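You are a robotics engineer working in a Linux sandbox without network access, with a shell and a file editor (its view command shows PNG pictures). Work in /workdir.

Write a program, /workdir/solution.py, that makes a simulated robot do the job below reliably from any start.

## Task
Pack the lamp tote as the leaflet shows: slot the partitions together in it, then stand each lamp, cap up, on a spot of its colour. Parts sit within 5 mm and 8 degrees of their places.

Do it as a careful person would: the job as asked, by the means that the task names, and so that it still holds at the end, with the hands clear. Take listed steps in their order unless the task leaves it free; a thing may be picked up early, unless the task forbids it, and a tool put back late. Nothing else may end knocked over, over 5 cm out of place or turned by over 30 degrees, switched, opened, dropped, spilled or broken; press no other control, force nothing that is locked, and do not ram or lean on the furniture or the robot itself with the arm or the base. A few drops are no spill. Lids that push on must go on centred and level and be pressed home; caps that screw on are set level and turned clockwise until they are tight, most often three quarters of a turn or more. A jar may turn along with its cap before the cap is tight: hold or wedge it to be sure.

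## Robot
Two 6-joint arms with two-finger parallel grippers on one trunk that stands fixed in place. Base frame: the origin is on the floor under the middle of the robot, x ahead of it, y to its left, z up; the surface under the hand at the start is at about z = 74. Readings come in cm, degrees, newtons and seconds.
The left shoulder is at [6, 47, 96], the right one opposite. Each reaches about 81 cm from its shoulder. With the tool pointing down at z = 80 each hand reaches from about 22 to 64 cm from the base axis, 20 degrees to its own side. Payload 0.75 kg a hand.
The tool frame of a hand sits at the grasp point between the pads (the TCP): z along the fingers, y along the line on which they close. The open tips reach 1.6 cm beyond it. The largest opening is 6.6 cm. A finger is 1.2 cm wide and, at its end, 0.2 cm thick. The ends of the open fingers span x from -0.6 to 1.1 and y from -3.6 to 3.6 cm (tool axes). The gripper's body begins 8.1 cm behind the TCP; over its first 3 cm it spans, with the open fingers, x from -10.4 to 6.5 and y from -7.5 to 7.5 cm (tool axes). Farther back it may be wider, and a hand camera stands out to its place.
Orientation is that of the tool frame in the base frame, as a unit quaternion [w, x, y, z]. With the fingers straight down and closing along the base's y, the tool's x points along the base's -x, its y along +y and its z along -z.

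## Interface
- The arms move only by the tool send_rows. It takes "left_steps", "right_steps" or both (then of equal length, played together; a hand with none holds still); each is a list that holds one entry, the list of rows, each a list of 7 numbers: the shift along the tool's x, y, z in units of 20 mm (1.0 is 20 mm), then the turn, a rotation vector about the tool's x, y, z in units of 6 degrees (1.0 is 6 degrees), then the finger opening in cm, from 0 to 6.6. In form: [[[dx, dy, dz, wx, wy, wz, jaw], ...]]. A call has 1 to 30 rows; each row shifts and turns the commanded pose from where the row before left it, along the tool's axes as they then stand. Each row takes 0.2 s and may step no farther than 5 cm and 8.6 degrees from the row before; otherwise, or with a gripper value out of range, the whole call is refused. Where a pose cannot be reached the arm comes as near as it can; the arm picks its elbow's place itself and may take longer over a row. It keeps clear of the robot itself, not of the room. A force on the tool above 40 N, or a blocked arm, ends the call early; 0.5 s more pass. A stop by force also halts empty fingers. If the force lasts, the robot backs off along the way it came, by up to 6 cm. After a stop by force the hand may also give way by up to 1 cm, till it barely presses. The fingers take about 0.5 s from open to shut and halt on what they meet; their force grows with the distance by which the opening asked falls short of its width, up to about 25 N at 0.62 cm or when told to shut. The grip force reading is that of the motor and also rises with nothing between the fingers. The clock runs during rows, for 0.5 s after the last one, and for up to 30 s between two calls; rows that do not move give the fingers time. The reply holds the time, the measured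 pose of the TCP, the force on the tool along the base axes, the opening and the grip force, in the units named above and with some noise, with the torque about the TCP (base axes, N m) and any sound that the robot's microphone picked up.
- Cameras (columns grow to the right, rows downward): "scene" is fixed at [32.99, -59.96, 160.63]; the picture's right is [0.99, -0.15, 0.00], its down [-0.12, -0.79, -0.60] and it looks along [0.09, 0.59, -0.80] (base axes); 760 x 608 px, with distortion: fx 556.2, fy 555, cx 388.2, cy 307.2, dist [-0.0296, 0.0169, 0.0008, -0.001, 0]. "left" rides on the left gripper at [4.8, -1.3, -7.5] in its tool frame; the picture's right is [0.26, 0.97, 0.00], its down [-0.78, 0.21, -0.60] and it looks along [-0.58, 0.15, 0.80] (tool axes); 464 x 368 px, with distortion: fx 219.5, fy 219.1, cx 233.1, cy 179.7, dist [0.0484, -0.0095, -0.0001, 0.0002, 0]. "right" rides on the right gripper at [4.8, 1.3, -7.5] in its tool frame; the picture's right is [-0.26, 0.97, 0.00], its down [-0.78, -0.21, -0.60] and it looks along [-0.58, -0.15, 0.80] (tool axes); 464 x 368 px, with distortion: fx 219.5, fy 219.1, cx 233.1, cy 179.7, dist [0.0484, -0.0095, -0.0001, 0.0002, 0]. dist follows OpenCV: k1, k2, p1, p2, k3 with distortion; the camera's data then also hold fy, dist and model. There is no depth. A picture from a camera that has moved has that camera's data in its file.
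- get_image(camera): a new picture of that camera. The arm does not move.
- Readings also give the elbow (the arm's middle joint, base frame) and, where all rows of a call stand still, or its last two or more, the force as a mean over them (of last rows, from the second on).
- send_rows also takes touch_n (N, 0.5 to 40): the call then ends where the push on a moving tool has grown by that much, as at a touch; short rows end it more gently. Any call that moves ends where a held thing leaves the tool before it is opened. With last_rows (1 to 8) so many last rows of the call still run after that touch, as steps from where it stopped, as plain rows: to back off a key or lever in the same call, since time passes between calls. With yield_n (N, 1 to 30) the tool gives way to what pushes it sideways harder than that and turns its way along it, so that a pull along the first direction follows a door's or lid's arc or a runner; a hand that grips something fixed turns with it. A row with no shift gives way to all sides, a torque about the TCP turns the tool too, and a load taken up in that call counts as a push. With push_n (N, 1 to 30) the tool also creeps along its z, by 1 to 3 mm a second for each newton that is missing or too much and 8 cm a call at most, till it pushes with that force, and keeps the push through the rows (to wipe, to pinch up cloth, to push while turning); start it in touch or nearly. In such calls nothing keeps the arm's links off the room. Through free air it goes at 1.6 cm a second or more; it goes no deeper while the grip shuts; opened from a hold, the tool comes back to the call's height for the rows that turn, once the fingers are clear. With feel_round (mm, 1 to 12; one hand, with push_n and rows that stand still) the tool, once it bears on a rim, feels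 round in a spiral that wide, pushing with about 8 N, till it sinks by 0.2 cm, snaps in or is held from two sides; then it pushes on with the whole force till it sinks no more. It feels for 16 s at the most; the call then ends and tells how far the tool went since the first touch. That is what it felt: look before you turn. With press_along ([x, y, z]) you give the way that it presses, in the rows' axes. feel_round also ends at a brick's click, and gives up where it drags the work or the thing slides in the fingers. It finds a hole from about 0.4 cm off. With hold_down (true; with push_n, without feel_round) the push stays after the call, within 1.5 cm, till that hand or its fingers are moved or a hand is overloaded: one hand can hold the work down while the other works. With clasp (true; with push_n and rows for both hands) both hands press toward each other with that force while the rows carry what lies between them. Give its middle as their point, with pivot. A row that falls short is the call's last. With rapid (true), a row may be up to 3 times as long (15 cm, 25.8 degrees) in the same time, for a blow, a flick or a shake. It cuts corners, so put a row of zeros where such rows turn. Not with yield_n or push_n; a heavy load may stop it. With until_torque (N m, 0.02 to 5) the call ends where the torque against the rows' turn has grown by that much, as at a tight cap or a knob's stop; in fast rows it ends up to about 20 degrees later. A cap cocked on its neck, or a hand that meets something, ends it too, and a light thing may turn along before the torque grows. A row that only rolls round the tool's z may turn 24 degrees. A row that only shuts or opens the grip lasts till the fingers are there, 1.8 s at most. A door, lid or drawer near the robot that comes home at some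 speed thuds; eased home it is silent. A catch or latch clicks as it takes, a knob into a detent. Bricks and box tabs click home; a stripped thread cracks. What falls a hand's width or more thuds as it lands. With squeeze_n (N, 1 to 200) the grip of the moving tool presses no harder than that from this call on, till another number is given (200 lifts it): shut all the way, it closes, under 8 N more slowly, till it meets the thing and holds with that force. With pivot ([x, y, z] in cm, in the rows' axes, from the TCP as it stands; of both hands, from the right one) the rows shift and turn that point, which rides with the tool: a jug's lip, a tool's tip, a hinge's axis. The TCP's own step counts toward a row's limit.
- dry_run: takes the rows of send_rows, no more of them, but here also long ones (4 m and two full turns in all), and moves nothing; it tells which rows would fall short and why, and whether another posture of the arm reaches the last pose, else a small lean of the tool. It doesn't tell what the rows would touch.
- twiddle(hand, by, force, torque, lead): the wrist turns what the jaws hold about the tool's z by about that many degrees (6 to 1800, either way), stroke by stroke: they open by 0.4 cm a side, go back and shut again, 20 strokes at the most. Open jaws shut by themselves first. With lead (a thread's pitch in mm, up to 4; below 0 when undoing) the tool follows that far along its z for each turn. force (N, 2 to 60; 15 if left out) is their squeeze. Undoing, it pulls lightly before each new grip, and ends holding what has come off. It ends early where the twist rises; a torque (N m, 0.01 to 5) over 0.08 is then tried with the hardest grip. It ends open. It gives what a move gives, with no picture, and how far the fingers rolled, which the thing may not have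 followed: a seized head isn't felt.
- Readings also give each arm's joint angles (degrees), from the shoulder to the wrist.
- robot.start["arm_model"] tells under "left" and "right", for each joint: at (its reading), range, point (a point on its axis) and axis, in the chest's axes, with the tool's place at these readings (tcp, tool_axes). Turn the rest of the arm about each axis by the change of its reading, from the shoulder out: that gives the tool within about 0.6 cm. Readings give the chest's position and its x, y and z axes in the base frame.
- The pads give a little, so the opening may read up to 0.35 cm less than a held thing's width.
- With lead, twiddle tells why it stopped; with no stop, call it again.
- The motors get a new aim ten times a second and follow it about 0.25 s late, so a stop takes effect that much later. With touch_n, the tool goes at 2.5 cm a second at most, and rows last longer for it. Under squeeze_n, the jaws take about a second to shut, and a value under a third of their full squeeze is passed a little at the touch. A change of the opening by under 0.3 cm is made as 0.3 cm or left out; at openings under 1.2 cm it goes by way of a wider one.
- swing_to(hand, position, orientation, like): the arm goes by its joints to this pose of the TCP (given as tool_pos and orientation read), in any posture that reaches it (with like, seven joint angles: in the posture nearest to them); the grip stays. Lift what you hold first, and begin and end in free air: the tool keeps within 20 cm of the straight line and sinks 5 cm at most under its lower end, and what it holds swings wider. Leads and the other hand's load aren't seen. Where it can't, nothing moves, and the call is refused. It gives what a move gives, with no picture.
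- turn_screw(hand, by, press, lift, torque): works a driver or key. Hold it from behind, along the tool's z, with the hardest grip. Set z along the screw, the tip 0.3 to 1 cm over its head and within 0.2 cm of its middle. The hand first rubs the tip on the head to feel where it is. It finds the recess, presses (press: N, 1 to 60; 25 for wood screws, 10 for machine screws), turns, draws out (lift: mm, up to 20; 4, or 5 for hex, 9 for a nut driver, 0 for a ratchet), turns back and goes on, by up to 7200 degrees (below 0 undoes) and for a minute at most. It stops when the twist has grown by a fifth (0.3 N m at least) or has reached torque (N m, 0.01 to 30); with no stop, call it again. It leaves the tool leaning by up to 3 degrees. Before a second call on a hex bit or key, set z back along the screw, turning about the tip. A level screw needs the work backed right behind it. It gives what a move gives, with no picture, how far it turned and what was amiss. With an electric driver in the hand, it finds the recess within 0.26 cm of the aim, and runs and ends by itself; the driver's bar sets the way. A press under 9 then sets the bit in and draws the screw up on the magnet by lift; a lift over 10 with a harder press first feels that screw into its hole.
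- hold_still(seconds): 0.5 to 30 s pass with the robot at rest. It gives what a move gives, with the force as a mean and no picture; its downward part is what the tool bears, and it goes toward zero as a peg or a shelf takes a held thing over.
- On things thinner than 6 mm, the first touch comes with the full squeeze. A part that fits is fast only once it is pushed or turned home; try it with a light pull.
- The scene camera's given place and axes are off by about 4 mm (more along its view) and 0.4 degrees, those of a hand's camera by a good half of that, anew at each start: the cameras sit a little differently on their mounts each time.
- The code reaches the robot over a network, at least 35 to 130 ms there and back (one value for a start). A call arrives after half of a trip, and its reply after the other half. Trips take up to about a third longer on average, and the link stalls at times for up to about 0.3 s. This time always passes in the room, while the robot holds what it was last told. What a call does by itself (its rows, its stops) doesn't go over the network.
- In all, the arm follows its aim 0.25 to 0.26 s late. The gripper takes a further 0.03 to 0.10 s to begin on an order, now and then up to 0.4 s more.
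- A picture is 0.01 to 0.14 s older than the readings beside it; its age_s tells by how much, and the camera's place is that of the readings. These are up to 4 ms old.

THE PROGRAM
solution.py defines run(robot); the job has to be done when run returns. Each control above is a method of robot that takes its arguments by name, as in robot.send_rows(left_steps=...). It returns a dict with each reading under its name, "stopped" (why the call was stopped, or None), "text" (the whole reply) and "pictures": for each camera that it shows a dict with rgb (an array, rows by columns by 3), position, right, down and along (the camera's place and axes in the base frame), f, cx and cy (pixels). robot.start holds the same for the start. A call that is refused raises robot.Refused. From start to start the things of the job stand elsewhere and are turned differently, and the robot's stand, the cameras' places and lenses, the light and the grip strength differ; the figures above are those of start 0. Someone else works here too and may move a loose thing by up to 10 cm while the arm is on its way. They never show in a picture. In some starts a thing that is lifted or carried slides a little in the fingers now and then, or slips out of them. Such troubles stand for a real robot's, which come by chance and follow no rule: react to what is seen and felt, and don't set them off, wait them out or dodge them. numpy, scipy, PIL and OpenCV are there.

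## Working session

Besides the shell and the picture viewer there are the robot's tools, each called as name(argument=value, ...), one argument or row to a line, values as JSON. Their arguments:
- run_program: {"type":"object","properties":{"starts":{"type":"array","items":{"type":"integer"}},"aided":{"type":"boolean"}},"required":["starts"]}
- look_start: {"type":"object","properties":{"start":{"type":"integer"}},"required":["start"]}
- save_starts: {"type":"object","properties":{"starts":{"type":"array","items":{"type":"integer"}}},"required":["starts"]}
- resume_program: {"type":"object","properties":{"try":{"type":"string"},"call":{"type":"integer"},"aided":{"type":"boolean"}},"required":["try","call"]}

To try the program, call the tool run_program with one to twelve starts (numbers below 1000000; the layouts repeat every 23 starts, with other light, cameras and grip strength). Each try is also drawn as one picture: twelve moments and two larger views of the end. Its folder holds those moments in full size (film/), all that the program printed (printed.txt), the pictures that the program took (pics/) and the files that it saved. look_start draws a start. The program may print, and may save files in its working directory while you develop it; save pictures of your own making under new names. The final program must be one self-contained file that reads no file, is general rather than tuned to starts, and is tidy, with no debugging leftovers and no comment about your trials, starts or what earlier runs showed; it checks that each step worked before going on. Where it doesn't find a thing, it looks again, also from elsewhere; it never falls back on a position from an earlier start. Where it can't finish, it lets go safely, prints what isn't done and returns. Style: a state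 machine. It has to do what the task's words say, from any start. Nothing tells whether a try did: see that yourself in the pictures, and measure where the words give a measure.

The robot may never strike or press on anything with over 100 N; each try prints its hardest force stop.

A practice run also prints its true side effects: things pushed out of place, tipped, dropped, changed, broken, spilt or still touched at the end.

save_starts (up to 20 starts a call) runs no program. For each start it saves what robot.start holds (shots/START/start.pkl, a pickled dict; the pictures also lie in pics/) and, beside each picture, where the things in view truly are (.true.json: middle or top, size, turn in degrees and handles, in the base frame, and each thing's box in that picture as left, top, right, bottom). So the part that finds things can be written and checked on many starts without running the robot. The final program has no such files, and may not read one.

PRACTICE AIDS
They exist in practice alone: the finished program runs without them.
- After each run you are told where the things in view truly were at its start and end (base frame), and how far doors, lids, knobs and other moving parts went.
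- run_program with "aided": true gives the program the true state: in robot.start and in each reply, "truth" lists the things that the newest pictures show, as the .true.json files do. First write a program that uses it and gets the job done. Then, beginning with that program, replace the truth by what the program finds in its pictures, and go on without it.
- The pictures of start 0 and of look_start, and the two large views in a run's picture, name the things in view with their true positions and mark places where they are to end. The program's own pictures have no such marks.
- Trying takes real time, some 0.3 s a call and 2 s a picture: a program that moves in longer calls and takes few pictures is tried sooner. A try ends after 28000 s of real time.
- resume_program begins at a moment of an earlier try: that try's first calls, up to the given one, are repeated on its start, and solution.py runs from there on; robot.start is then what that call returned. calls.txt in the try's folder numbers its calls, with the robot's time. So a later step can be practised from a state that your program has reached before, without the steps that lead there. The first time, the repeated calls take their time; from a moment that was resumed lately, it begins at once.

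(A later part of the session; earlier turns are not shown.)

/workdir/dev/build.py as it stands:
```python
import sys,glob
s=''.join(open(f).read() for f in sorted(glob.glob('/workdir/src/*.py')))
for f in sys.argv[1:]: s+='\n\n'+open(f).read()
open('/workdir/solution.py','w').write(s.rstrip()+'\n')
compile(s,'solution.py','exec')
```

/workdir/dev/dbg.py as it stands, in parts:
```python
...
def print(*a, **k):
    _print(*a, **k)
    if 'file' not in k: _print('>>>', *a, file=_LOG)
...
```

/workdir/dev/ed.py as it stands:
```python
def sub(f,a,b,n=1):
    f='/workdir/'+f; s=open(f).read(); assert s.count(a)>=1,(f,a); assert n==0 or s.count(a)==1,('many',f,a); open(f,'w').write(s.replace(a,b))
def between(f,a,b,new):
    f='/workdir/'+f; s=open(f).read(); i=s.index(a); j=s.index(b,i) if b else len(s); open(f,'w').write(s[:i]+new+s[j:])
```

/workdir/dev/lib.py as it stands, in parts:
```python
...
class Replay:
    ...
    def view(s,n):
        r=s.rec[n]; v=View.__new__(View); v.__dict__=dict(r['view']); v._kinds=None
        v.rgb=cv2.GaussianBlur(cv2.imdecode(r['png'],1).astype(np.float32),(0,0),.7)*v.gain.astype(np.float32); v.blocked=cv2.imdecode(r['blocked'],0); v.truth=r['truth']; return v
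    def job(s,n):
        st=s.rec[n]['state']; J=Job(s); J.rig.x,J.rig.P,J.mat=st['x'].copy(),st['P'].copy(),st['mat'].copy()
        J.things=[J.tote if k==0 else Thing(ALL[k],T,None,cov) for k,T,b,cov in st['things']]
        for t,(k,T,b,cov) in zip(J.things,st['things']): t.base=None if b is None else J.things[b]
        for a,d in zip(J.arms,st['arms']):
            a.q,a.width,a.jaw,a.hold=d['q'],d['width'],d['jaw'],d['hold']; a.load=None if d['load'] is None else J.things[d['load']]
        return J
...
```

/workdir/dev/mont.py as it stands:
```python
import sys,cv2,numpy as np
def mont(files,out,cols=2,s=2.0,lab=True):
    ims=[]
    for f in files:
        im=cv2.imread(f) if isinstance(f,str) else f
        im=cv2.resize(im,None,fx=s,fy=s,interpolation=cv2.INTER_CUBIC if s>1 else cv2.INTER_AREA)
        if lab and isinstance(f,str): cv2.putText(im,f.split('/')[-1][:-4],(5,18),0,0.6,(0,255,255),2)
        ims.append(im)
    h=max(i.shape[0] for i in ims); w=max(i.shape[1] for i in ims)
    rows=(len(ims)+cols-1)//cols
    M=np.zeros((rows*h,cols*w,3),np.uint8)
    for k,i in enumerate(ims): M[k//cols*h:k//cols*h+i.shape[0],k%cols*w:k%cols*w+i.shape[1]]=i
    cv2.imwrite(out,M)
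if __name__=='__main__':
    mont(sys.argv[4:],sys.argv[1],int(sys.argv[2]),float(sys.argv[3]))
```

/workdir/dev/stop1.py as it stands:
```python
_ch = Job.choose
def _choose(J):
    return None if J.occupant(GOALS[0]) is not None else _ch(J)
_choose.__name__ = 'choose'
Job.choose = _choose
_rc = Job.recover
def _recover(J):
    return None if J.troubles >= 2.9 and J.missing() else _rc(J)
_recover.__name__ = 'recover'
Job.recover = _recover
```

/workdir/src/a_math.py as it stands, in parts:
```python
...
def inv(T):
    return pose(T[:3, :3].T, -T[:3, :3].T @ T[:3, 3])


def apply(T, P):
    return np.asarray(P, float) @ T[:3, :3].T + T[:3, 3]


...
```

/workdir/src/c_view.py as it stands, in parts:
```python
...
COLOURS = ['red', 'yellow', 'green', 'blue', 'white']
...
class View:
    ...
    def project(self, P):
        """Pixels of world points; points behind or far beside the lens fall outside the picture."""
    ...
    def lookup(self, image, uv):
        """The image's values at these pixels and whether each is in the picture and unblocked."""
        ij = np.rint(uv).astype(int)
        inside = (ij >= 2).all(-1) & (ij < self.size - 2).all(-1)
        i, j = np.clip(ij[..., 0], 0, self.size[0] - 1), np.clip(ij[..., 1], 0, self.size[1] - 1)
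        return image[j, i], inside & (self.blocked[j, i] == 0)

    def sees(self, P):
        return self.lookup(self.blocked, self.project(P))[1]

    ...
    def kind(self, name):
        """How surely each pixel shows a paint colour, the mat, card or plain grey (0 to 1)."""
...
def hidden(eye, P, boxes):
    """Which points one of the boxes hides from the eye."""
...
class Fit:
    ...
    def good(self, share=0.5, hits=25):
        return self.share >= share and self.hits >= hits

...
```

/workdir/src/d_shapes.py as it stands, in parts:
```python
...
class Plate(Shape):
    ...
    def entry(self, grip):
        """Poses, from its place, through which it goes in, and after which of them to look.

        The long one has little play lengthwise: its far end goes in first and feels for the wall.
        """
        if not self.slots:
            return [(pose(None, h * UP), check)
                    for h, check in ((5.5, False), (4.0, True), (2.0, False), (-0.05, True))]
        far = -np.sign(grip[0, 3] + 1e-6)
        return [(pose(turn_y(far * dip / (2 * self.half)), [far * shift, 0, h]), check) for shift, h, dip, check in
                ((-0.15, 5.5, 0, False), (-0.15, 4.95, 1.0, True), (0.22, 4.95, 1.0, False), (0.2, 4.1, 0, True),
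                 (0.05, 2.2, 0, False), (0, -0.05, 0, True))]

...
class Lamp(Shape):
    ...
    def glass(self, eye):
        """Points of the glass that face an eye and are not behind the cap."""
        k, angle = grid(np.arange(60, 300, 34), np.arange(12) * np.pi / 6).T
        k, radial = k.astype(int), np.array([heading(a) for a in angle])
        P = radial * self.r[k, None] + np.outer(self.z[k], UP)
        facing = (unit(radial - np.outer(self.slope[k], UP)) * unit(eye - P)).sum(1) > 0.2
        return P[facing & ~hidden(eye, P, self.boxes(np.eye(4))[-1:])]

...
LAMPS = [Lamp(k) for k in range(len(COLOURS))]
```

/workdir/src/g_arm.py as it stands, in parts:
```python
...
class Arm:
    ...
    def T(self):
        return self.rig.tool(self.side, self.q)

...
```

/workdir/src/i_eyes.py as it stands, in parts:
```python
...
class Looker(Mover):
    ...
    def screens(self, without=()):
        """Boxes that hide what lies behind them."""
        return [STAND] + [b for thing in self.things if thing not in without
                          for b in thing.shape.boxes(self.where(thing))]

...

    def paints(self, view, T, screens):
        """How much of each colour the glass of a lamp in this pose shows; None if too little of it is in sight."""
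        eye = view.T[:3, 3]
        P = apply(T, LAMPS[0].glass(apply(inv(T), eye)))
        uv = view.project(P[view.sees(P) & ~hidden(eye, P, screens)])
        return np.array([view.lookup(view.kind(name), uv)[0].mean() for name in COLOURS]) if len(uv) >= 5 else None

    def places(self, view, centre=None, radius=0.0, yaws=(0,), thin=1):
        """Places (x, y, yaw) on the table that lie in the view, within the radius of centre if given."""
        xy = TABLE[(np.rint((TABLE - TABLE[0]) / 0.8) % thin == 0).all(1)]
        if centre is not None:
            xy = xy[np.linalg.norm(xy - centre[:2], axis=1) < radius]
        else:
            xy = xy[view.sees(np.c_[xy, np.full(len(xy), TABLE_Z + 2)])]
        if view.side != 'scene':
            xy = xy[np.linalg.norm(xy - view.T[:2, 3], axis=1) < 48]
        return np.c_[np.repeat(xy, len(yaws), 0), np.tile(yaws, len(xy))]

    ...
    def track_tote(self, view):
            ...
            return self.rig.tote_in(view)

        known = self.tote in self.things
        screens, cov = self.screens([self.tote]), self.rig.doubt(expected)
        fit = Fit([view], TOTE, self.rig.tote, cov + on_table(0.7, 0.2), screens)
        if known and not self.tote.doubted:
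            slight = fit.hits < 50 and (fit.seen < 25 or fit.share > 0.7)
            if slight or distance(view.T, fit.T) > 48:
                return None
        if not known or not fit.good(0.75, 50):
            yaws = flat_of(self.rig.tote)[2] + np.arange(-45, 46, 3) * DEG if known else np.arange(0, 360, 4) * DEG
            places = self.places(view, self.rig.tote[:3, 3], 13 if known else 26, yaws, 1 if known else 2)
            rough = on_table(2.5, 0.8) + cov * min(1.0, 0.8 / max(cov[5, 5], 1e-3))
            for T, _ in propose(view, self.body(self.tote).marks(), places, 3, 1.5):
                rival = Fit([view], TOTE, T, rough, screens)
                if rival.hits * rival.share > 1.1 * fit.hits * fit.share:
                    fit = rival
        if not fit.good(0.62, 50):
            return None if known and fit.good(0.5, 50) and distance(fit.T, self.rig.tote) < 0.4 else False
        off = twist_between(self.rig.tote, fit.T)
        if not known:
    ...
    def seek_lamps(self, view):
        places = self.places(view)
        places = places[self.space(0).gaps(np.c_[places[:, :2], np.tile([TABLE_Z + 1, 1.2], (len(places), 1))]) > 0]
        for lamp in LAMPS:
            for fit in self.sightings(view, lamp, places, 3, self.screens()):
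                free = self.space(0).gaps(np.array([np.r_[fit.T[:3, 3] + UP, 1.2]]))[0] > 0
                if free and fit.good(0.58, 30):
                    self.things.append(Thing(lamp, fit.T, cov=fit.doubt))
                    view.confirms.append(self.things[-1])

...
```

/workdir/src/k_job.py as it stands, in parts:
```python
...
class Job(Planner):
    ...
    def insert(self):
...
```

```bash
cd /workdir && python - <<'EOF'
import sys; sys.path.insert(0,'dev')
from ed import *
between('src/i_eyes.py','    def paints(','    def places(','''    def colour_at(self, view, T, screens):
        """The colour that the glass of a lamp in this pose shows; None if none is clear."""
        eye = view.T[:3, 3]
        P = apply(T, LAMPS[0].glass(apply(inv(T), eye)))
        uv = view.project(P[view.sees(P) & ~hidden(eye, P, screens)])
        shares = [view.lookup(view.kind(name), uv)[0].sum() / (len(uv) + 4) for name in COLOURS]
        return int(np.argmax(shares)) if max(shares) > 0.28 else None

''')
sub('src/i_eyes.py','''            return None
        if fit.good():
            if np.trace''','''            return None
        if thing.shape.round and self.colour_at(view, fit.T, screens) not in (None, thing.shape.colour):
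            return False
        if fit.good():
            if np.trace''')
sub('src/i_eyes.py','''                if free and fit.good(0.58, 30):''','''                if free and fit.good(0.58, 30) and self.colour_at(view, fit.T, self.screens()) == lamp.colour:''')
EOF
python dev/off.py | tail -25 | cut -c1-250; sed -n '/^INSERT/,$p' runs/024_start1011/log.txt | head -70
```

```text
s/051_left.png True [ 50.649 -16.414]
s/054_left.png ['yellow', 'yellow'] denies [] [('yel', [47.3, 14.9]), ('yel', [38.0, 28.1])] ['red lamp', 'green lamp', 'short partition', 'blue lamp', 'long partition', 'white lamp']
/056_right.png ['narrow', 'wide h', 'red la', 'green ', 'blue l'] denies [] [('yel', [47.3, 14.9]), ('yel', [38.0, 28.1])] ['red lamp', 'green lamp', 'white lamp', 'blue lamp']
/059_right.png ['narrow', 'wide h', 'green '] denies [] [('yel', [47.3, 14.9]), ('yel', [38.0, 28.1])] ['red lamp', 'green lamp', 'white lamp', 'blue lamp']
s/061_left.png ['green ', 'white '] denies [] [('yel', [47.3, 14.9]), ('yel', [38.0, 28.1])] ['red lamp', 'white lamp', 'blue lamp']
s/064_left.png ['yellow', 'green ', 'white ', 'red la', 'white '] denies [] [('yel', [47.3, 14.8]), ('yel', [38.0, 28.1])] ['blue lamp']
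/066_right.png ['yellow', 'yellow', 'red la', 'red la', 'white ', 'blue l'] denies [] [('yel', [47.3, 14.8]), ('yel', [38.0, 28.1])] []
s/069_left.png ['narrow'] denies ['leafle'] [('yel', [47.3, 14.8]), ('yel', [38.0, 28.1])] []
s/071_left.png ['yellow', 'white '] denies [] [('yel', [47.3, 14.8]), ('yel', [38.0, 28.0])] []
/074_right.png ['red la', 'blue l', 'blue l'] denies [] [('yel', [47.3, 14.8]), ('yel', [38.0, 28.0])] []
s/076_left.png [] denies [] [('yel', [47.3, 14.8]), ('yel', [38.0, 28.0])] []
/079_right.png ['wide h', 'green ', 'blue l'] denies [] [('yel', [47.3, 14.8]), ('yel', [38.0, 28.0])] []
s/081_left.png [] denies [] [('yel', [47.3, 14.8]), ('yel', [38.0, 28.0])] []
/084_right.png ['wide h', 'blue l'] denies [] [('yel', [47.3, 14.8]), ('yel', [38.0, 28.0])] []
/086_right.png ['wide h', 'green '] denies [] [('yel', [47.3, 14.8]), ('yel', [38.0, 28.0])] []
s/089_left.png [] denies [] [('yel', [47.3, 14.8]), ('yel', [38.0, 28.0])] []
/091_right.png ['narrow', 'green ', 'white ', 'red la', 'white ', 'blue l'] denies ['leafle'] [('yel', [47.3, 14.8]), ('yel', [38.0, 28.0])] []
s/094_left.png ['yellow', 'yellow', 'green ', 'white ', 'white '] denies [] [('yel', [47.2, 14.7]), ('yel', [37.9, 28.0])] []
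s/098_left.png ['yellow', 'wide h', 'red la', 'blue l', 'red la', 'white ', 'blue l'] denies [] [('yel', [47.1, 14.7]), ('yel', [37.9, 28.0])] []
s/100_left.png ['yellow', 'narrow', 'green ', 'red la', 'white ', 'blue l'] denies ['leafle'] [('yel', [47.2, 14.7]), ('yel', [37.9, 28.0])] []
/103_right.png ['yellow', 'narrow'] denies ['leafle'] [('yel', [47.1, 14.7]), ('yel', [37.9, 28.0])] []
s/105_left.png ['yellow', 'yellow', 'narrow', 'green ', 'red la', 'white ', 'blue l'] denies [] [('yel', [47.2, 14.7]), ('yel', [37.9, 28.0])] []
/107_right.png ['yellow', 'yellow', 'green ', 'red la', 'white ', 'blue l'] denies [] [('yel', [47.2, 14.8]), ('yel', [37.9, 28.0])] []
/110_right.png ['narrow', 'wide h', 'green ', 'blue l'] denies [] [('yel', [47.2, 14.8]), ('yel', [37.9, 28.0])] []
s/112_left.png ['yellow', 'white ', 'white '] denies [] [('yel', [47.2, 14.8]), ('yel', [37.9, 28.0])] []
INSERT t=180 call=65 cpu=10 left x -11.4 z 3.5 tilt 20 flip 0 lean 0 cost 0.18
   v25 right tote True 237/263 [-0.03 -0.09 -0.01  0.02  0.01  0.01] jumps 0 est-true [0.23 0.43 0.  ] dyaw 0.2 tilt 0.0/0
   v26 left tote True 199/211 [ 0.03 -0.01  0.02  0.01 -0.    0.  ] jumps 0 est-true [0.23 0.43 0.  ] dyaw 0.2 tilt 0.0/0
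   v[25, 26] load True 94/110 slid [ 0.01 -0.27 -0.69  0.15 -0.   -0.07] w 0.21 est-true [0.47 0.45 0.04] dyaw 0.9 tilt 0.6/1
   settle 0.43 -> 0.03 in 5
   lower True off [ 0.02 -0.37  0.03  0.02 -0.05  0.28] F [-5.7, 4.2, 2.1]
   v27 right tote True 173/177 [-0.03 -0.12 -0.01  0.01  0.01  0.01] jumps 0 est-true [0.23 0.44 0.  ] dyaw 0.2 tilt 0.0/0
   v28 left tote True 161/174 [ 0.05 -0.03  0.07  0.02 -0.01  0.01] jumps 0 est-true [0.23 0.44 0.  ] dyaw 0.3 tilt 0.0/0
   v[27, 28] load True 123/160 slid [ 0.52 -0.13  0.75  0.01 -0.01  0.05] w 0.21 est-true [0.26 0.53 0.  ] dyaw 0.3 tilt 1.6/2
   lower True off [ 0.1  -0.09  0.25 -0.09  0.01  0.14] F [-3.7, 3.3, 2.6]
   lower True off [ 0.18 -0.29  0.02  0.01  0.1   0.32] F [-8.4, 7.0, 2.3]
   v29 right tote True 172/173 [-0.02 -0.08  0.04  0.02 -0.08  0.01] jumps 0 est-true [0.24 0.47 0.  ] dyaw 0.3 tilt 0.0/0
   v30 left tote True 152/162 [ 0.03 -0.02  0.09  0.   -0.01  0.  ] jumps 0 est-true [0.24 0.47 0.  ] dyaw 0.3 tilt 0.0/0
   v[29, 30] load True 140/160 slid [-0.36 -0.98 -0.26  0.    0.01 -0.01] w 0.21 est-true [0.21 0.51 0.02] dyaw 0.6 tilt 1.3/1
>>> Trouble in insert: the long partition does not go in
RECOVER t=210 call=82 cpu=10
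CARRY t=217 call=86 cpu=10
INSERT t=217 call=86 cpu=10 left x -11.3 z 3.5 tilt 19 flip 0 lean 0 cost 0.08
   v31 right tote True 239/265 [-0.04 -0.03 -0.05 -0.   -0.02 -0.  ] jumps 0 est-true [0.23 0.45 0.  ] dyaw 0.3 tilt 0.0/0
   v32 left tote True 202/212 [ 0.01 -0.03  0.03  0.01 -0.01  0.01] jumps 0 est-true [0.24 0.45 0.  ] dyaw 0.3 tilt 0.0/0
   v[31, 32] load True 97/110 slid [-0.36 -0.07 -0.83 -0.    0.02 -0.05] w 0.21 est-true [0.38 0.43 0.04] dyaw 1.1 tilt 0.2/0
   settle 0.08 -> 0.08 in 0
   lower True off [-0.03  0.05  0.22 -0.06  0.06  0.07] F [-11.8, 10.2, 1.7]
   v33 right tote True 174/177 [-0.02 -0.07  0.01 -0.   -0.01  0.  ] jumps 0 est-true [0.23 0.44 0.  ] dyaw 0.3 tilt 0.0/0
   v34 left tote True 161/174 [ 0.04 -0.01  0.08  0.01  0.01  0.01] jumps 0 est-true [0.23 0.44 0.  ] dyaw 0.3 tilt 0.0/0
   v[33, 34] load True 122/155 slid [ 0.2  -0.19  0.61  0.   -0.02  0.04] w 0.21 est-true [0.2  0.49 0.04] dyaw 0.9 tilt 1.9/2
   lower True off [ 0.04  0.14  0.02 -0.12  0.03  0.02] F [-0.7, 0.6, 3.3]
   lower True off [ 0.    0.06  0.08 -0.07  0.1   0.01] F [3.2, -4.0, -2.8]
   v35 right tote True 170/170 [-0.02 -0.08 -0.02  0.02 -0.06  0.  ] jumps 0 est-true [0.25 0.49 0.  ] dyaw 0.3 tilt 0.0/0
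   v36 left tote True 154/162 [ 0.02 -0.01  0.03 -0.   -0.    0.01] jumps 0 est-true [0.24 0.49 0.  ] dyaw 0.3 tilt 0.0/0
   v[35, 36] load True 146/155 slid [-0.01 -0.08  0.33  0.02 -0.01  0.  ] w 0.21 est-true [0.21 0.47 0.  ] dyaw 0.1 tilt 0.1/0
   lower True off [ 0.12 -0.12 -0.   -0.03  0.08  0.26] F [1.7, -0.2, 4.0]
   lower True off [ 0.02 -0.12  0.09  0.03  0.02  0.19] F [-0.6, 0.4, 3.7]
   v37 right tote True 124/140 [-0.02  0.    0.04  0.04 -0.04  0.  ] jumps 0 est-true [0.27 0.46 0.  ] dyaw 0.4 tilt 0.0/0
   v38 left tote True 82/89 [ 0.02 -0.    0.01 -0.08 -0.02 -0.01] jumps 0 est-true [0.23 0.46 0.  ] dyaw 0.4 tilt 0.0/0
   v[37, 38] load True 62/77 slid [ 0.07  0.08  0.11 -0.07  0.   -0.23] w 0.21 est-true [0.16 0.52 0.24] dyaw 0.3 tilt 0.0/0
   grip left (1.8000000000000003,) width 1.81 force 0.0
   v39 right tote True 130/158 [-0.02 -0.01 -0.03  0.05 -0.    0.  ] jumps 0 est-true [0.26 0.46 0.  ] dyaw 0.4 tilt 0.0/0
   v40 left tote True 247/263 [ 0.02 -0.01 -0.13 -0.03 -0.01  0.02] jumps 0 est-true [0.24 0.46 0.  ] dyaw 0.3 tilt 0.0/0
   packed lo 0.09/0.7
>>> Not done: short partition, short partition, short partition, short partition, red lamp, red lamp, yellow lamp, yellow lamp, green lamp, green lamp, blue lamp, blue lamp, white lamp, white lamp
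>>> calls 106 pics 41 clock 242.3 cpu 12
leaflet [77.07 -7.59 74.  ] 0.14740488337471283
tote [47.94 -5.54 74.  ] -89.67796233188011
red lamp [48.5  34.69 74.  ] 0.0001261847473114026
yellow lamp [50.52 26.09 74.  ] 0.00020334232215941337
white lamp [61.58 30.44 74.  ] -0.00019244640116107922
wide holder [ 51.77 -40.88  74.  ] 32.168339103723675
short partition [ 54.97 -45.96  74.8 ] 32.168339103723675
short partition [ 52.84 -42.58  74.8 ] 32.168339103723675
short partition [ 50.71 -39.19  74.8 ] 32.168339103723675
short partition [ 48.58 -35.8   74.8 ] 32.168339103723675
red lamp [ 39.   -25.36  74.  ] -0.0002778195150400496
green lamp [ 64.77 -19.25  74.  ] 0.00017099272562111424
blue lamp [53.51 16.47 74.  ] 0.0007254361671111569
yellow lamp [35.99  2.11 74.  ] 0.0008891771208112772
narrow holder [62.72 -0.67 74.  ] 108.96892400406654
long partition [48.   -5.51 74.43] -89.28904597187203
blue lamp [ 36.4  -17.19  74.  ] -0.00011983979868447888
white lamp [32.25 -9.28 74.  ] -0.001216645910468153
green lamp [38.86 20.12 74.  ] -0.0010426090784690812
```

```bash
cd /workdir && python - <<'EOF'
import sys; sys.path.insert(0,'/workdir/dev')
from lib import *
r=Replay('024_start1011'); ims=[]
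for n in (27,29,33,35):
    v=r.view(n); J=r.job(n+2); 
    uv=v.project(apply(J.rig.tote,[13.5,0,5])); x,y=np.rint(uv).astype(int); print(n,uv)
    im=(255*np.clip(v.rgb[:,:,::-1]/255,0,1)**0.7).astype(np.uint8)
    ims.append(cv2.resize(cv2.getRectSubPix(im,(110,90),(float(x),float(y))),None,fx=6,fy=6,interpolation=cv2.INTER_CUBIC))
    for t in v.truth:
        if 'tote' in t['name'] or t['name'].startswith('long'): print('  ',t['name'],t['centre'],t['yaw'],t.get('tilt'))
mont(ims,'/workdir/tmp/a.png',2,1)
EOF
```

```text
27 [130.781 129.691]
   grey lamp tote [47.7, -5.8, 76.7] -90.0 0
   long partition [47.4, -5.9, 82.1] -91.0 2
29 [129.733 130.264]
   grey lamp tote [47.7, -5.9, 76.7] -90.0 0
   long partition [47.8, -6.1, 81.5] -90.0 1
33 [135.204 132.183]
   grey lamp tote [47.7, -5.9, 76.7] -90.0 0
   long partition [47.6, -5.9, 81.9] -91.0 2
35 [135.073 133.308]
   grey lamp tote [47.7, -6.0, 76.7] -90.0 0
   long partition [47.7, -6.1, 81.0] -90.0 0
```

View /workdir/tmp/a.png

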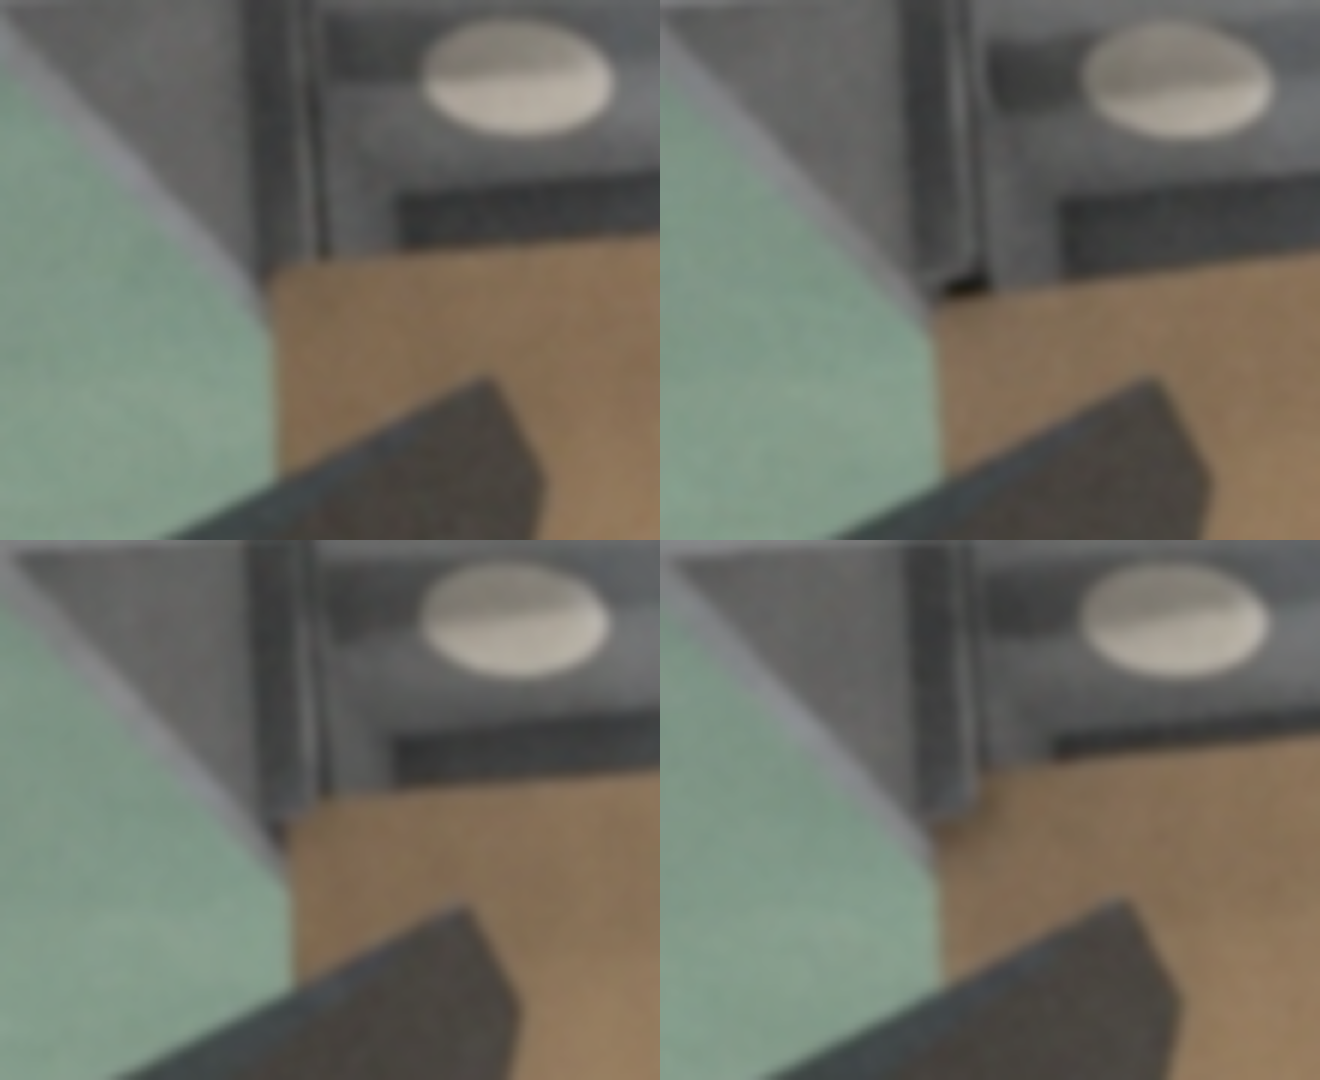

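```bash
cd /workdir && cat runs/0{19,21,22,23}_*/printed.txt | grep Trouble | sed -E 's/(red|yellow|green|blue|white) lamp/lamp/' | sort | uniq -c | sort -rn; grep -l "long partition does not" runs/0{19,21,22,23}_*/printed.txt; python - <<'EOF'
import sys; sys.path.insert(0,'dev')
from ed import *
sub('src/d_shapes.py','(-0.15, 4.95, 1.0, True), (0.22, 4.95, 1.0, False), (0.2, 4.1, 0, True),\n                 (0.05','(-0.15, 4.75, 1.4, True), (0.22, 4.75, 1.4, False), (0.2, 4.0, 0, True),\n                 (0.05')
EOF
python dev/build.py dev/dbg.py dev/stop1.py
```

```text
      5 Trouble in insert: the long partition does not go in
      5 Trouble in fetch: the lamp is not seen in its place
      2 Trouble in search: not found: lamp
      2 Trouble in insert: the lamp does not go in
      2 Trouble in fetch: the left arm was stopped: stopped in row 7 (left hand): the held thing left the tool; the commanded pose is now the measured one
      1 Trouble in search: the left arm was stopped: out of reach
      1 Trouble in insert: the tote is not seen in its place
      1 Trouble in insert: the short partition does not go in
      1 Trouble in calibrate: the views of the tote do not agree
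runs/021_start48/printed.txt
runs/022_start78/printed.txt
runs/023_start1011/printed.txt
```

run_program(
  starts=[1011,22,45,68,91,114],
  aided=true,
)

```text
start 1011: the program ran to its end; ended at 210 s after 83 calls; force stops 0; side effects: none; picture: runs/025_start1011/film.png
truly, at the start (base frame, cm): grey lamp tote middle [47.7, -5.8, 76.7], turned -90.0 degrees; long partition middle [62.5, -1.3, 77.3], turned -72.0 degrees; short partition middle [48.1, -36.2, 77.3], turned 32.0 degrees; short partition middle [50.2, -39.6, 77.3], turned 32.0 degrees; short partition middle [52.3, -43.0, 77.3], turned 32.0 degrees; short partition middle [54.4, -46.4, 77.3], turned 32.0 degrees; red reflector lamp middle [48.4, 34.1, 77.8], turned -175.0 degrees; red reflector lamp middle [38.6, -25.7, 77.8], turned -126.0 degrees; yellow reflector lamp middle [50.5, 25.6, 77.8], turned -27.0 degrees; yellow reflector lamp middle [35.8, 1.6, 77.8], turned 4.0 degrees; green reflector lamp middle [64.1, -19.8, 77.8], turned 89.0 degrees; green reflector lamp middle [38.8, 19.8, 77.8], turned -54.0 degrees; blue reflector lamp middle [53.4, 16.0, 77.8], turned -93.0 degrees; blue reflector lamp middle [36.0, -17.6, 77.8], turned 77.0 degrees; white reflector lamp middle [61.7, 29.9, 77.8], turned 84.0 degrees; white reflector lamp middle [32.0, -9.6, 77.8], turned 73.0 degrees
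truly, at the end (base frame, cm): grey lamp tote middle [47.7, -6.0, 76.7], turned -90.0 degrees; long partition middle [47.7, -6.0, 76.9], turned -90.0 degrees; short partition middle [48.1, -36.2, 77.3], turned 32.0 degrees; short partition middle [50.2, -39.6, 77.3], turned 32.0 degrees; short partition middle [52.3, -43.0, 77.3], turned 32.0 degrees; short partition middle [54.4, -46.4, 77.3], turned 32.0 degrees; red reflector lamp middle [48.4, 34.1, 77.8], turned -175.0 degrees; red reflector lamp middle [38.6, -25.7, 77.8], turned -126.0 degrees; yellow reflector lamp middle [50.5, 25.6, 77.8], turned -27.0 degrees; yellow reflector lamp middle [35.8, 1.6, 77.8], turned 4.0 degrees; green reflector lamp middle [64.1, -19.8, 77.8], turned 89.0 degrees; green reflector lamp middle [38.8, 19.8, 77.8], turned -54.0 degrees; blue reflector lamp middle [53.4, 16.0, 77.8], turned -93.0 degrees; blue reflector lamp middle [36.0, -17.6, 77.8], turned 77.0 degrees; white reflector lamp middle [61.7, 29.9, 77.8], turned 84.0 degrees; white reflector lamp middle [32.0, -9.6, 77.8], turned 73.0 degrees
Not done: short partition, short partition, short partition, short partition, red lamp, red lamp, yellow lamp, yellow lamp, green lamp, green lamp, blue lamp, blue lamp, white lamp, white lamp
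calls 83 pics 33 clock 210.1 cpu 10

start 22: the program ran to its end; ended at 211 s after 82 calls; force stops 0; side effects: none; picture: runs/025_start22/film.png
truly, at the start (base frame, cm): grey lamp tote middle [47.7, -5.8, 76.7], turned -90.0 degrees; long partition middle [62.5, -1.3, 77.3], turned -72.0 degrees; short partition middle [48.1, -36.2, 77.3], turned 32.0 degrees; short partition middle [50.2, -39.6, 77.3], turned 32.0 degrees; short partition middle [52.3, -43.0, 77.3], turned 32.0 degrees; short partition middle [54.4, -46.4, 77.3], turned 32.0 degrees; red reflector lamp middle [48.4, 34.1, 77.8], turned -175.0 degrees; red reflector lamp middle [38.6, -25.7, 77.8], turned -126.0 degrees; yellow reflector lamp middle [50.5, 25.6, 77.8], turned -27.0 degrees; yellow reflector lamp middle [35.8, 1.6, 77.8], turned 4.0 degrees; green reflector lamp middle [64.1, -19.8, 77.8], turned 89.0 degrees; green reflector lamp middle [38.8, 19.8, 77.8], turned -54.0 degrees; blue reflector lamp middle [53.4, 16.0, 77.8], turned -93.0 degrees; blue reflector lamp middle [36.0, -17.6, 77.8], turned 77.0 degrees; white reflector lamp middle [61.7, 29.9, 77.8], turned 84.0 degrees; white reflector lamp middle [32.0, -9.6, 77.8], turned 73.0 degrees
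truly, at the end (base frame, cm): grey lamp tote middle [47.7, -6.0, 76.7], turned -90.0 degrees; long partition middle [47.7, -6.1, 76.9], turned -90.0 degrees; short partition middle [48.1, -36.2, 77.3], turned 32.0 degrees; short partition middle [50.2, -39.6, 77.3], turned 32.0 degrees; short partition middle [52.3, -43.0, 77.3], turned 32.0 degrees; short partition middle [54.4, -46.4, 77.3], turned 32.0 degrees; red reflector lamp middle [48.4, 34.1, 77.8], turned -175.0 degrees; red reflector lamp middle [38.6, -25.7, 77.8], turned -126.0 degrees; yellow reflector lamp middle [50.5, 25.6, 77.8], turned -27.0 degrees; yellow reflector lamp middle [35.8, 1.6, 77.8], turned 4.0 degrees; green reflector lamp middle [64.1, -19.8, 77.8], turned 89.0 degrees; green reflector lamp middle [38.8, 19.8, 77.8], turned -54.0 degrees; blue reflector lamp middle [53.4, 16.0, 77.8], turned -93.0 degrees; blue reflector lamp middle [36.0, -17.6, 77.8], turned 77.0 degrees; white reflector lamp middle [61.7, 29.9, 77.8], turned 84.0 degrees; white reflector lamp middle [32.0, -9.6, 77.8], turned 73.0 degrees
Not done: short partition, short partition, short partition, short partition, red lamp, red lamp, yellow lamp, yellow lamp, green lamp, green lamp, blue lamp, blue lamp, white lamp, white lamp
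calls 82 pics 33 clock 210.8 cpu 10

start 45: the program ran to its end; ended at 220 s after 86 calls; force stops 0; side effects: none; picture: runs/025_start45/film.png
truly, at the start (base frame, cm): grey lamp tote middle [47.7, -5.8, 76.7], turned -90.0 degrees; long partition middle [62.5, -1.3, 77.3], turned -72.0 degrees; short partition middle [48.1, -36.2, 77.3], turned 32.0 degrees; short partition middle [50.2, -39.6, 77.3], turned 32.0 degrees; short partition middle [52.3, -43.0, 77.3], turned 32.0 degrees; short partition middle [54.4, -46.4, 77.3], turned 32.0 degrees; red reflector lamp middle [48.4, 34.1, 77.8], turned -175.0 degrees; red reflector lamp middle [38.6, -25.7, 77.8], turned -126.0 degrees; yellow reflector lamp middle [50.5, 25.6, 77.8], turned -27.0 degrees; yellow reflector lamp middle [35.8, 1.6, 77.8], turned 4.0 degrees; green reflector lamp middle [64.1, -19.8, 77.8], turned 89.0 degrees; green reflector lamp middle [38.8, 19.8, 77.8], turned -54.0 degrees; blue reflector lamp middle [53.4, 16.0, 77.8], turned -93.0 degrees; blue reflector lamp middle [36.0, -17.6, 77.8], turned 77.0 degrees; white reflector lamp middle [61.7, 29.9, 77.8], turned 84.0 degrees; white reflector lamp middle [32.0, -9.6, 77.8], turned 73.0 degrees
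truly, at the end (base frame, cm): grey lamp tote middle [47.7, -5.9, 76.7], turned -90.0 degrees; long partition middle [47.7, -5.9, 76.9], turned -90.0 degrees; short partition middle [48.1, -36.2, 77.3], turned 32.0 degrees; short partition middle [50.2, -39.6, 77.3], turned 32.0 degrees; short partition middle [52.3, -43.0, 77.3], turned 32.0 degrees; short partition middle [54.4, -46.4, 77.3], turned 32.0 degrees; red reflector lamp middle [48.4, 34.1, 77.8], turned -175.0 degrees; red reflector lamp middle [38.6, -25.7, 77.8], turned -126.0 degrees; yellow reflector lamp middle [50.5, 25.6, 77.8], turned -27.0 degrees; yellow reflector lamp middle [35.8, 1.6, 77.8], turned 4.0 degrees; green reflector lamp middle [64.1, -19.8, 77.8], turned 89.0 degrees; green reflector lamp middle [38.8, 19.8, 77.8], turned -54.0 degrees; blue reflector lamp middle [53.4, 16.0, 77.8], turned -93.0 degrees; blue reflector lamp middle [36.0, -17.6, 77.8], turned 77.0 degrees; white reflector lamp middle [61.7, 29.9, 77.8], turned 84.0 degrees; white reflector lamp middle [32.0, -9.6, 77.8], turned 73.0 degrees
Not done: short partition, short partition, short partition, short partition, red lamp, red lamp, yellow lamp, yellow lamp, green lamp, green lamp, blue lamp, blue lamp, white lamp, white lamp
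calls 86 pics 33 clock 219.8 cpu 10

start 68: the program ran to its end; ended at 244 s after 102 calls; force stops 0; side effects: none; picture: runs/025_start68/film.png
truly, at the start (base frame, cm): grey lamp tote middle [47.7, -5.8, 76.7], turned -90.0 degrees; long partition middle [62.5, -1.3, 77.3], turned -72.0 degrees; short partition middle [48.1, -36.2, 77.3], turned 32.0 degrees; short partition middle [50.2, -39.6, 77.3], turned 32.0 degrees; short partition middle [52.3, -43.0, 77.3], turned 32.0 degrees; short partition middle [54.4, -46.4, 77.3], turned 32.0 degrees; red reflector lamp middle [48.4, 34.1, 77.8], turned -175.0 degrees; red reflector lamp middle [38.6, -25.7, 77.8], turned -126.0 degrees; yellow reflector lamp middle [50.5, 25.6, 77.8], turned -27.0 degrees; yellow reflector lamp middle [35.8, 1.6, 77.8], turned 4.0 degrees; green reflector lamp middle [64.1, -19.8, 77.8], turned 89.0 degrees; green reflector lamp middle [38.8, 19.8, 77.8], turned -54.0 degrees; blue reflector lamp middle [53.4, 16.0, 77.8], turned -93.0 degrees; blue reflector lamp middle [36.0, -17.6, 77.8], turned 77.0 degrees; white reflector lamp middle [61.7, 29.9, 77.8], turned 84.0 degrees; white reflector lamp middle [32.0, -9.6, 77.8], turned 73.0 degrees
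truly, at the end (base frame, cm): grey lamp tote middle [47.7, -6.1, 76.7], turned -90.0 degrees; long partition middle [47.8, -6.1, 76.9], turned -90.0 degrees; short partition middle [48.1, -36.2, 77.3], turned 32.0 degrees; short partition middle [50.2, -39.6, 77.3], turned 32.0 degrees; short partition middle [52.3, -43.0, 77.3], turned 32.0 degrees; short partition middle [54.4, -46.4, 77.3], turned 32.0 degrees; red reflector lamp middle [48.4, 34.1, 77.8], turned -175.0 degrees; red reflector lamp middle [38.6, -25.7, 77.8], turned -126.0 degrees; yellow reflector lamp middle [50.5, 25.6, 77.8], turned -27.0 degrees; yellow reflector lamp middle [35.8, 1.6, 77.8], turned 4.0 degrees; green reflector lamp middle [64.1, -19.8, 77.8], turned 89.0 degrees; green reflector lamp middle [38.8, 19.8, 77.8], turned -54.0 degrees; blue reflector lamp middle [53.4, 16.0, 77.8], turned -93.0 degrees; blue reflector lamp middle [36.0, -17.6, 77.8], turned 77.0 degrees; white reflector lamp middle [61.7, 29.9, 77.8], turned 84.0 degrees; white reflector lamp middle [32.0, -9.6, 77.8], turned 73.0 degrees
Trouble in insert: the long partition does not go in
Not done: short partition, short partition, short partition, short partition, red lamp, red lamp, yellow lamp, yellow lamp, green lamp, green lamp, blue lamp, blue lamp, white lamp, white lamp
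calls 102 pics 37 clock 243.6 cpu 10

start 91: the program ran to its end; ended at 211 s after 82 calls; force stops 0; side effects: none; picture: runs/025_start91/film.png
truly, at the start (base frame, cm): grey lamp tote middle [47.7, -5.8, 76.7], turned -90.0 degrees; long partition middle [62.5, -1.3, 77.3], turned -72.0 degrees; short partition middle [48.1, -36.2, 77.3], turned 32.0 degrees; short partition middle [50.2, -39.6, 77.3], turned 32.0 degrees; short partition middle [52.3, -43.0, 77.3], turned 32.0 degrees; short partition middle [54.4, -46.4, 77.3], turned 32.0 degrees; red reflector lamp middle [48.4, 34.1, 77.8], turned -175.0 degrees; red reflector lamp middle [38.6, -25.7, 77.8], turned -126.0 degrees; yellow reflector lamp middle [50.5, 25.6, 77.8], turned -27.0 degrees; yellow reflector lamp middle [35.8, 1.6, 77.8], turned 4.0 degrees; green reflector lamp middle [64.1, -19.8, 77.8], turned 89.0 degrees; green reflector lamp middle [38.8, 19.8, 77.8], turned -54.0 degrees; blue reflector lamp middle [53.4, 16.0, 77.8], turned -93.0 degrees; blue reflector lamp middle [36.0, -17.6, 77.8], turned 77.0 degrees; white reflector lamp middle [61.7, 29.9, 77.8], turned 84.0 degrees; white reflector lamp middle [32.0, -9.6, 77.8], turned 73.0 degrees
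truly, at the end (base frame, cm): grey lamp tote middle [47.8, -6.0, 76.7], turned -90.0 degrees; long partition middle [47.8, -6.0, 76.9], turned -90.0 degrees; short partition middle [48.1, -36.2, 77.3], turned 32.0 degrees; short partition middle [50.2, -39.6, 77.3], turned 32.0 degrees; short partition middle [52.3, -43.0, 77.3], turned 32.0 degrees; short partition middle [54.4, -46.4, 77.3], turned 32.0 degrees; red reflector lamp middle [48.4, 34.1, 77.8], turned -175.0 degrees; red reflector lamp middle [38.6, -25.7, 77.8], turned -126.0 degrees; yellow reflector lamp middle [50.5, 25.6, 77.8], turned -27.0 degrees; yellow reflector lamp middle [35.8, 1.6, 77.8], turned 4.0 degrees; green reflector lamp middle [64.1, -19.8, 77.8], turned 89.0 degrees; green reflector lamp middle [38.8, 19.8, 77.8], turned -54.0 degrees; blue reflector lamp middle [53.4, 16.0, 77.8], turned -93.0 degrees; blue reflector lamp middle [36.0, -17.6, 77.8], turned 77.0 degrees; white reflector lamp middle [61.7, 29.9, 77.8], turned 84.0 degrees; white reflector lamp middle [32.0, -9.6, 77.8], turned 73.0 degrees
Not done: short partition, short partition, short partition, short partition, red lamp, red lamp, yellow lamp, yellow lamp, green lamp, green lamp, blue lamp, blue lamp, white lamp, white lamp
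calls 82 pics 33 clock 210.3 cpu 10

start 114: the program ran to its end; ended at 222 s after 86 calls; force stops 0; side effects: none; picture: runs/025_start114/film.png
truly, at the start (base frame, cm): grey lamp tote middle [47.7, -5.8, 76.7], turned -90.0 degrees; long partition middle [62.5, -1.3, 77.3], turned -72.0 degrees; short partition middle [48.1, -36.2, 77.3], turned 32.0 degrees; short partition middle [50.2, -39.6, 77.3], turned 32.0 degrees; short partition middle [52.3, -43.0, 77.3], turned 32.0 degrees; short partition middle [54.4, -46.4, 77.3], turned 32.0 degrees; red reflector lamp middle [48.4, 34.1, 77.8], turned -175.0 degrees; red reflector lamp middle [38.6, -25.7, 77.8], turned -126.0 degrees; yellow reflector lamp middle [50.5, 25.6, 77.8], turned -27.0 degrees; yellow reflector lamp middle [35.8, 1.6, 77.8], turned 4.0 degrees; green reflector lamp middle [64.1, -19.8, 77.8], turned 89.0 degrees; green reflector lamp middle [38.8, 19.8, 77.8], turned -54.0 degrees; blue reflector lamp middle [53.4, 16.0, 77.8], turned -93.0 degrees; blue reflector lamp middle [36.0, -17.6, 77.8], turned 77.0 degrees; white reflector lamp middle [61.7, 29.9, 77.8], turned 84.0 degrees; white reflector lamp middle [32.0, -9.6, 77.8], turned 73.0 degrees
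truly, at the end (base frame, cm): grey lamp tote middle [47.6, -5.8, 76.7], turned -90.0 degrees; long partition middle [47.6, -5.7, 76.9], turned -90.0 degrees; short partition middle [48.1, -36.2, 77.3], turned 32.0 degrees; short partition middle [50.2, -39.6, 77.3], turned 32.0 degrees; short partition middle [52.3, -43.0, 77.3], turned 32.0 degrees; short partition middle [54.4, -46.4, 77.3], turned 32.0 degrees; red reflector lamp middle [48.4, 34.1, 77.8], turned -175.0 degrees; red reflector lamp middle [38.6, -25.7, 77.8], turned -126.0 degrees; yellow reflector lamp middle [50.5, 25.6, 77.8], turned -27.0 degrees; yellow reflector lamp middle [34.9, 8.2, 77.8], turned 15.0 degrees; green reflector lamp middle [64.1, -19.8, 77.8], turned 89.0 degrees; green reflector lamp middle [38.8, 19.8, 77.8], turned -54.0 degrees; blue reflector lamp middle [53.4, 16.0, 77.8], turned -93.0 degrees; blue reflector lamp middle [36.0, -17.6, 77.8], turned 77.0 degrees; white reflector lamp middle [61.7, 29.9, 77.8], turned 84.0 degrees; white reflector lamp middle [32.0, -9.6, 77.8], turned 73.0 degrees
Not done: short partition, short partition, short partition, short partition, red lamp, red lamp, yellow lamp, yellow lamp, green lamp, green lamp, blue lamp, blue lamp, white lamp, white lamp
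calls 86 pics 33 clock 221.5 cpu 10
```

```bash
cd /workdir && sed -n '/^INSERT/,/^RECOVER/p' runs/025_start68/log.txt | head -22; for r in 021_start48 022_start78; do echo $r; grep -B14 "long partition does not" runs/$r/log.txt; done
```

```text
INSERT t=195 call=69 cpu=8 left x -11.5 z 3.4 tilt 20 flip 0 lean 0 cost 0.46
   v23 right tote True 234/263 [-0.07 -0.1  -0.12  0.    0.02 -0.04] jumps 0 est-true [0.26 0.41 0.  ] dyaw 0.2 tilt 0.0/0
   v24 left tote True 204/218 [ 0.06 -0.03  0.01  0.02  0.03  0.02] jumps 0 est-true [0.26 0.41 0.  ] dyaw 0.2 tilt 0.0/0
   v[23, 24] load True 98/114 slid [-0.02 -0.04 -0.7   0.11 -0.02 -0.01] w 0.22 est-true [ 0.5   0.47 -0.01] dyaw 0.8 tilt 0.1/0
   settle 0.09 -> 0.09 in 0
   lower True off [-0.29  0.24  0.15 -0.19  0.02 -0.14] F [-11.1, 11.3, 1.3]
   v25 right tote True 177/180 [-0.06 -0.09 -0.05 -0.01 -0.05 -0.04] jumps 0 est-true [0.24 0.47 0.  ] dyaw 0.1 tilt 0.0/0
   v26 left tote True 163/174 [ 0.04 -0.01  0.12  0.   -0.04  0.  ] jumps 0 est-true [0.24 0.45 0.  ] dyaw 0.2 tilt 0.0/0
   v[25, 26] load True 124/155 slid [ 0.24 -1.97  0.91  0.05 -0.02  0.01] w 0.22 est-true [ 0.27  0.51 -0.09] dyaw 0.4 tilt 1.1/1
>>> Trouble in insert: the long partition does not go in
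RECOVER t=210 call=77 cpu=9
INSERT t=217 call=81 cpu=9 left x -11.3 z 3.4 tilt 18 flip 0 lean 0 cost 0.07
   v27 right tote True 235/263 [-0.03 -0.07 -0.05  0.04 -0.03 -0.  ] jumps 0 est-true [0.28 0.43 0.  ] dyaw 0.2 tilt 0.0/0
   v28 left tote True 202/215 [ 0.05 -0.02  0.02 -0.02  0.01  0.03] jumps 0 est-true [0.26 0.44 0.  ] dyaw 0.2 tilt 0.0/0
   v[27, 28] load True 95/113 slid [-0.2   0.12 -0.7  -0.03  0.01 -0.1 ] w 0.22 est-true [0.42 0.45 0.03] dyaw 0.8 tilt 0.2/0
   settle 0.34 -> 0.06 in 1
   lower True off [ 0.08 -0.04  0.1  -0.15  0.08 -0.11] F [-7.2, 8.0, 0.3]
   v29 right tote True 174/175 [-0.04 -0.08 -0.02  0.01 -0.   -0.01] jumps 0 est-true [0.26 0.43 0.  ] dyaw 0.2 tilt 0.0/0
   v30 left tote True 160/169 [ 0.06 -0.01  0.11 -0.01 -0.01  0.01] jumps 0 est-true [0.26 0.43 0.  ] dyaw 0.2 tilt 0.0/0
   v[29, 30] load True 147/161 slid [ 0.15 -0.2   0.59  0.03 -0.01  0.09] w 0.22 est-true [0.21 0.48 0.05] dyaw 0.7 tilt 2.6/3
   lower True off [-0.36  0.27  0.1  -0.16  0.02 -0.14] F [-15.9, 14.9, 0.2]
   lower True off [-0.04 -0.02  0.18 -0.1   0.06  0.01] F [6.1, -4.3, -4.7]
021_start48
INSERT t=179 call=67 cpu=9 right x -11.5 z 3.3 tilt 20 flip 0 lean 0 cost 0.74
   v24 left tote True 236/261 [-0.07  0.06  0.13 -0.01  0.01  0.02] jumps 0 est-true [0.33 0.8  0.  ] dyaw 0.4 tilt 0.0/0
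   v25 right tote True 201/213 [-0.01 -0.01  0.01 -0.03 -0.02 -0.02] jumps 0 est-true [0.32 0.8  0.  ] dyaw 0.4 tilt 0.0/0
   v[24, 25] load True 102/108 slid [-0.31 -0.26  0.6  -0.02  0.07  0.  ] w 0.21 est-true [0.37 0.79 0.02] dyaw 0.8 tilt 1.0/0
   settle 0.43 -> 0.11 in 1
   lower True off [ 0.22  0.09 -0.05  0.01 -0.04 -0.09] F [-9.3, -7.6, 1.5]
   v26 left tote True 177/179 [-0.05  0.01  0.12  0.01  0.01  0.01] jumps 0 est-true [0.33 0.81 0.  ] dyaw 0.5 tilt 0.0/0
   v27 right tote True 161/175 [-0.04 -0.02 -0.11 -0.   -0.02 -0.01] jumps 0 est-true [0.32 0.81 0.  ] dyaw 0.4 tilt 0.0/0
   v[26, 27] load True 123/153 slid [-0.1  -0.01 -0.39  0.01  0.    0.09] w 0.21 est-true [ 0.35  0.81 -0.02] dyaw 0.7 tilt 2.1/2
   lower True off [-0.06 -0.16 -0.08 -0.01 -0.1   0.07] F [-2.7, -3.0, -6.0]
   lower True off [ 0.14  0.03 -0.08  0.14 -0.04 -0.  ] F [0.9, 1.0, 4.0]
   v28 left tote True 179/179 [-0.04  0.04  0.22  0.09  0.29  0.01] jumps 0 est-true [0.3  0.75 0.  ] dyaw 0.6 tilt 0.0/0
   v29 right tote True 148/158 [-0.07 -0.01 -0.14  0.03  0.04 -0.  ] jumps 0 est-true [0.31 0.77 0.  ] dyaw 0.6 tilt 0.0/0
   v[28, 29] load True 140/156 slid [ 0.05 -1.5  -0.18  0.05  0.02 -0.01] w 0.21 est-true [ 0.3   0.75 -0.  ] dyaw 0.5 tilt 1.5/1
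>>> Trouble in insert: the long partition does not go in
022_start78
   lower True off [-0.02 -0.06  0.04  0.04  0.08  0.07] F [-6.1, 3.9, 1.3]
   v27 right tote True 180/180 [ 0.02 -0.08  0.09  0.02  0.03 -0.  ] jumps 0 est-true [0.75 0.22 0.  ] dyaw 0.5 tilt 0.0/0
   v28 left tote True 202/223 [-0.08  0.03 -0.25 -0.02 -0.03 -0.01] jumps 0 est-true [0.74 0.21 0.  ] dyaw 0.4 tilt 0.0/0
   v[27, 28] load True 147/174 slid [ 0.27  0.04  0.37 -0.   -0.02  0.07] w 0.2 est-true [ 0.86  0.21 -0.07] dyaw -0.0 tilt 2.1/2
   lower True off [ 0.02  0.16 -0.08 -0.14 -0.   -0.02] F [-0.2, 0.0, -6.5]
   lower True off [ 0.24  0.08  0.04 -0.04  0.09  0.01] F [3.8, -1.7, 2.0]
   v29 right tote True 178/178 [ 0.04 -0.04  0.08  0.01 -0.12 -0.01] jumps 0 est-true [0.75 0.2  0.  ] dyaw 0.4 tilt 0.0/0
   v30 left tote True 199/217 [-0.08  0.03 -0.18 -0.   -0.05 -0.02] jumps 0 est-true [0.75 0.18 0.  ] dyaw 0.3 tilt 0.0/0
   v[29, 30] load True 160/174 slid [ 0.06 -0.06  0.16  0.   -0.    0.01] w 0.2 est-true [ 0.84  0.17 -0.04] dyaw 0.3 tilt 0.3/0
   lower True off [-0.36  0.26  0.12 -0.06 -0.06 -0.21] F [-11.0, 6.8, 3.1]
   lower True off [-0.13  0.03  0.03 -0.02 -0.   -0.01] F [-0.9, 0.7, 4.6]
   v31 right tote True 135/146 [-0.01  0.    0.08 -0.02  0.01 -0.01] jumps 0 est-true [0.74 0.19 0.  ] dyaw 0.4 tilt 0.0/0
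   v32 left tote True 57/84 [-0.03  0.02  0.12  0.05  0.08  0.02] jumps 0 est-true [0.76 0.22 0.  ] dyaw 0.4 tilt 0.0/0
   v[31, 32] load True 132/150 slid [-1.53  0.92 -0.09 -0.06  0.02 -0.35] w 0.2 est-true [1.08 0.37 0.08] dyaw 1.5 tilt 1.4/0
>>> Trouble in insert: the long partition does not go in
```

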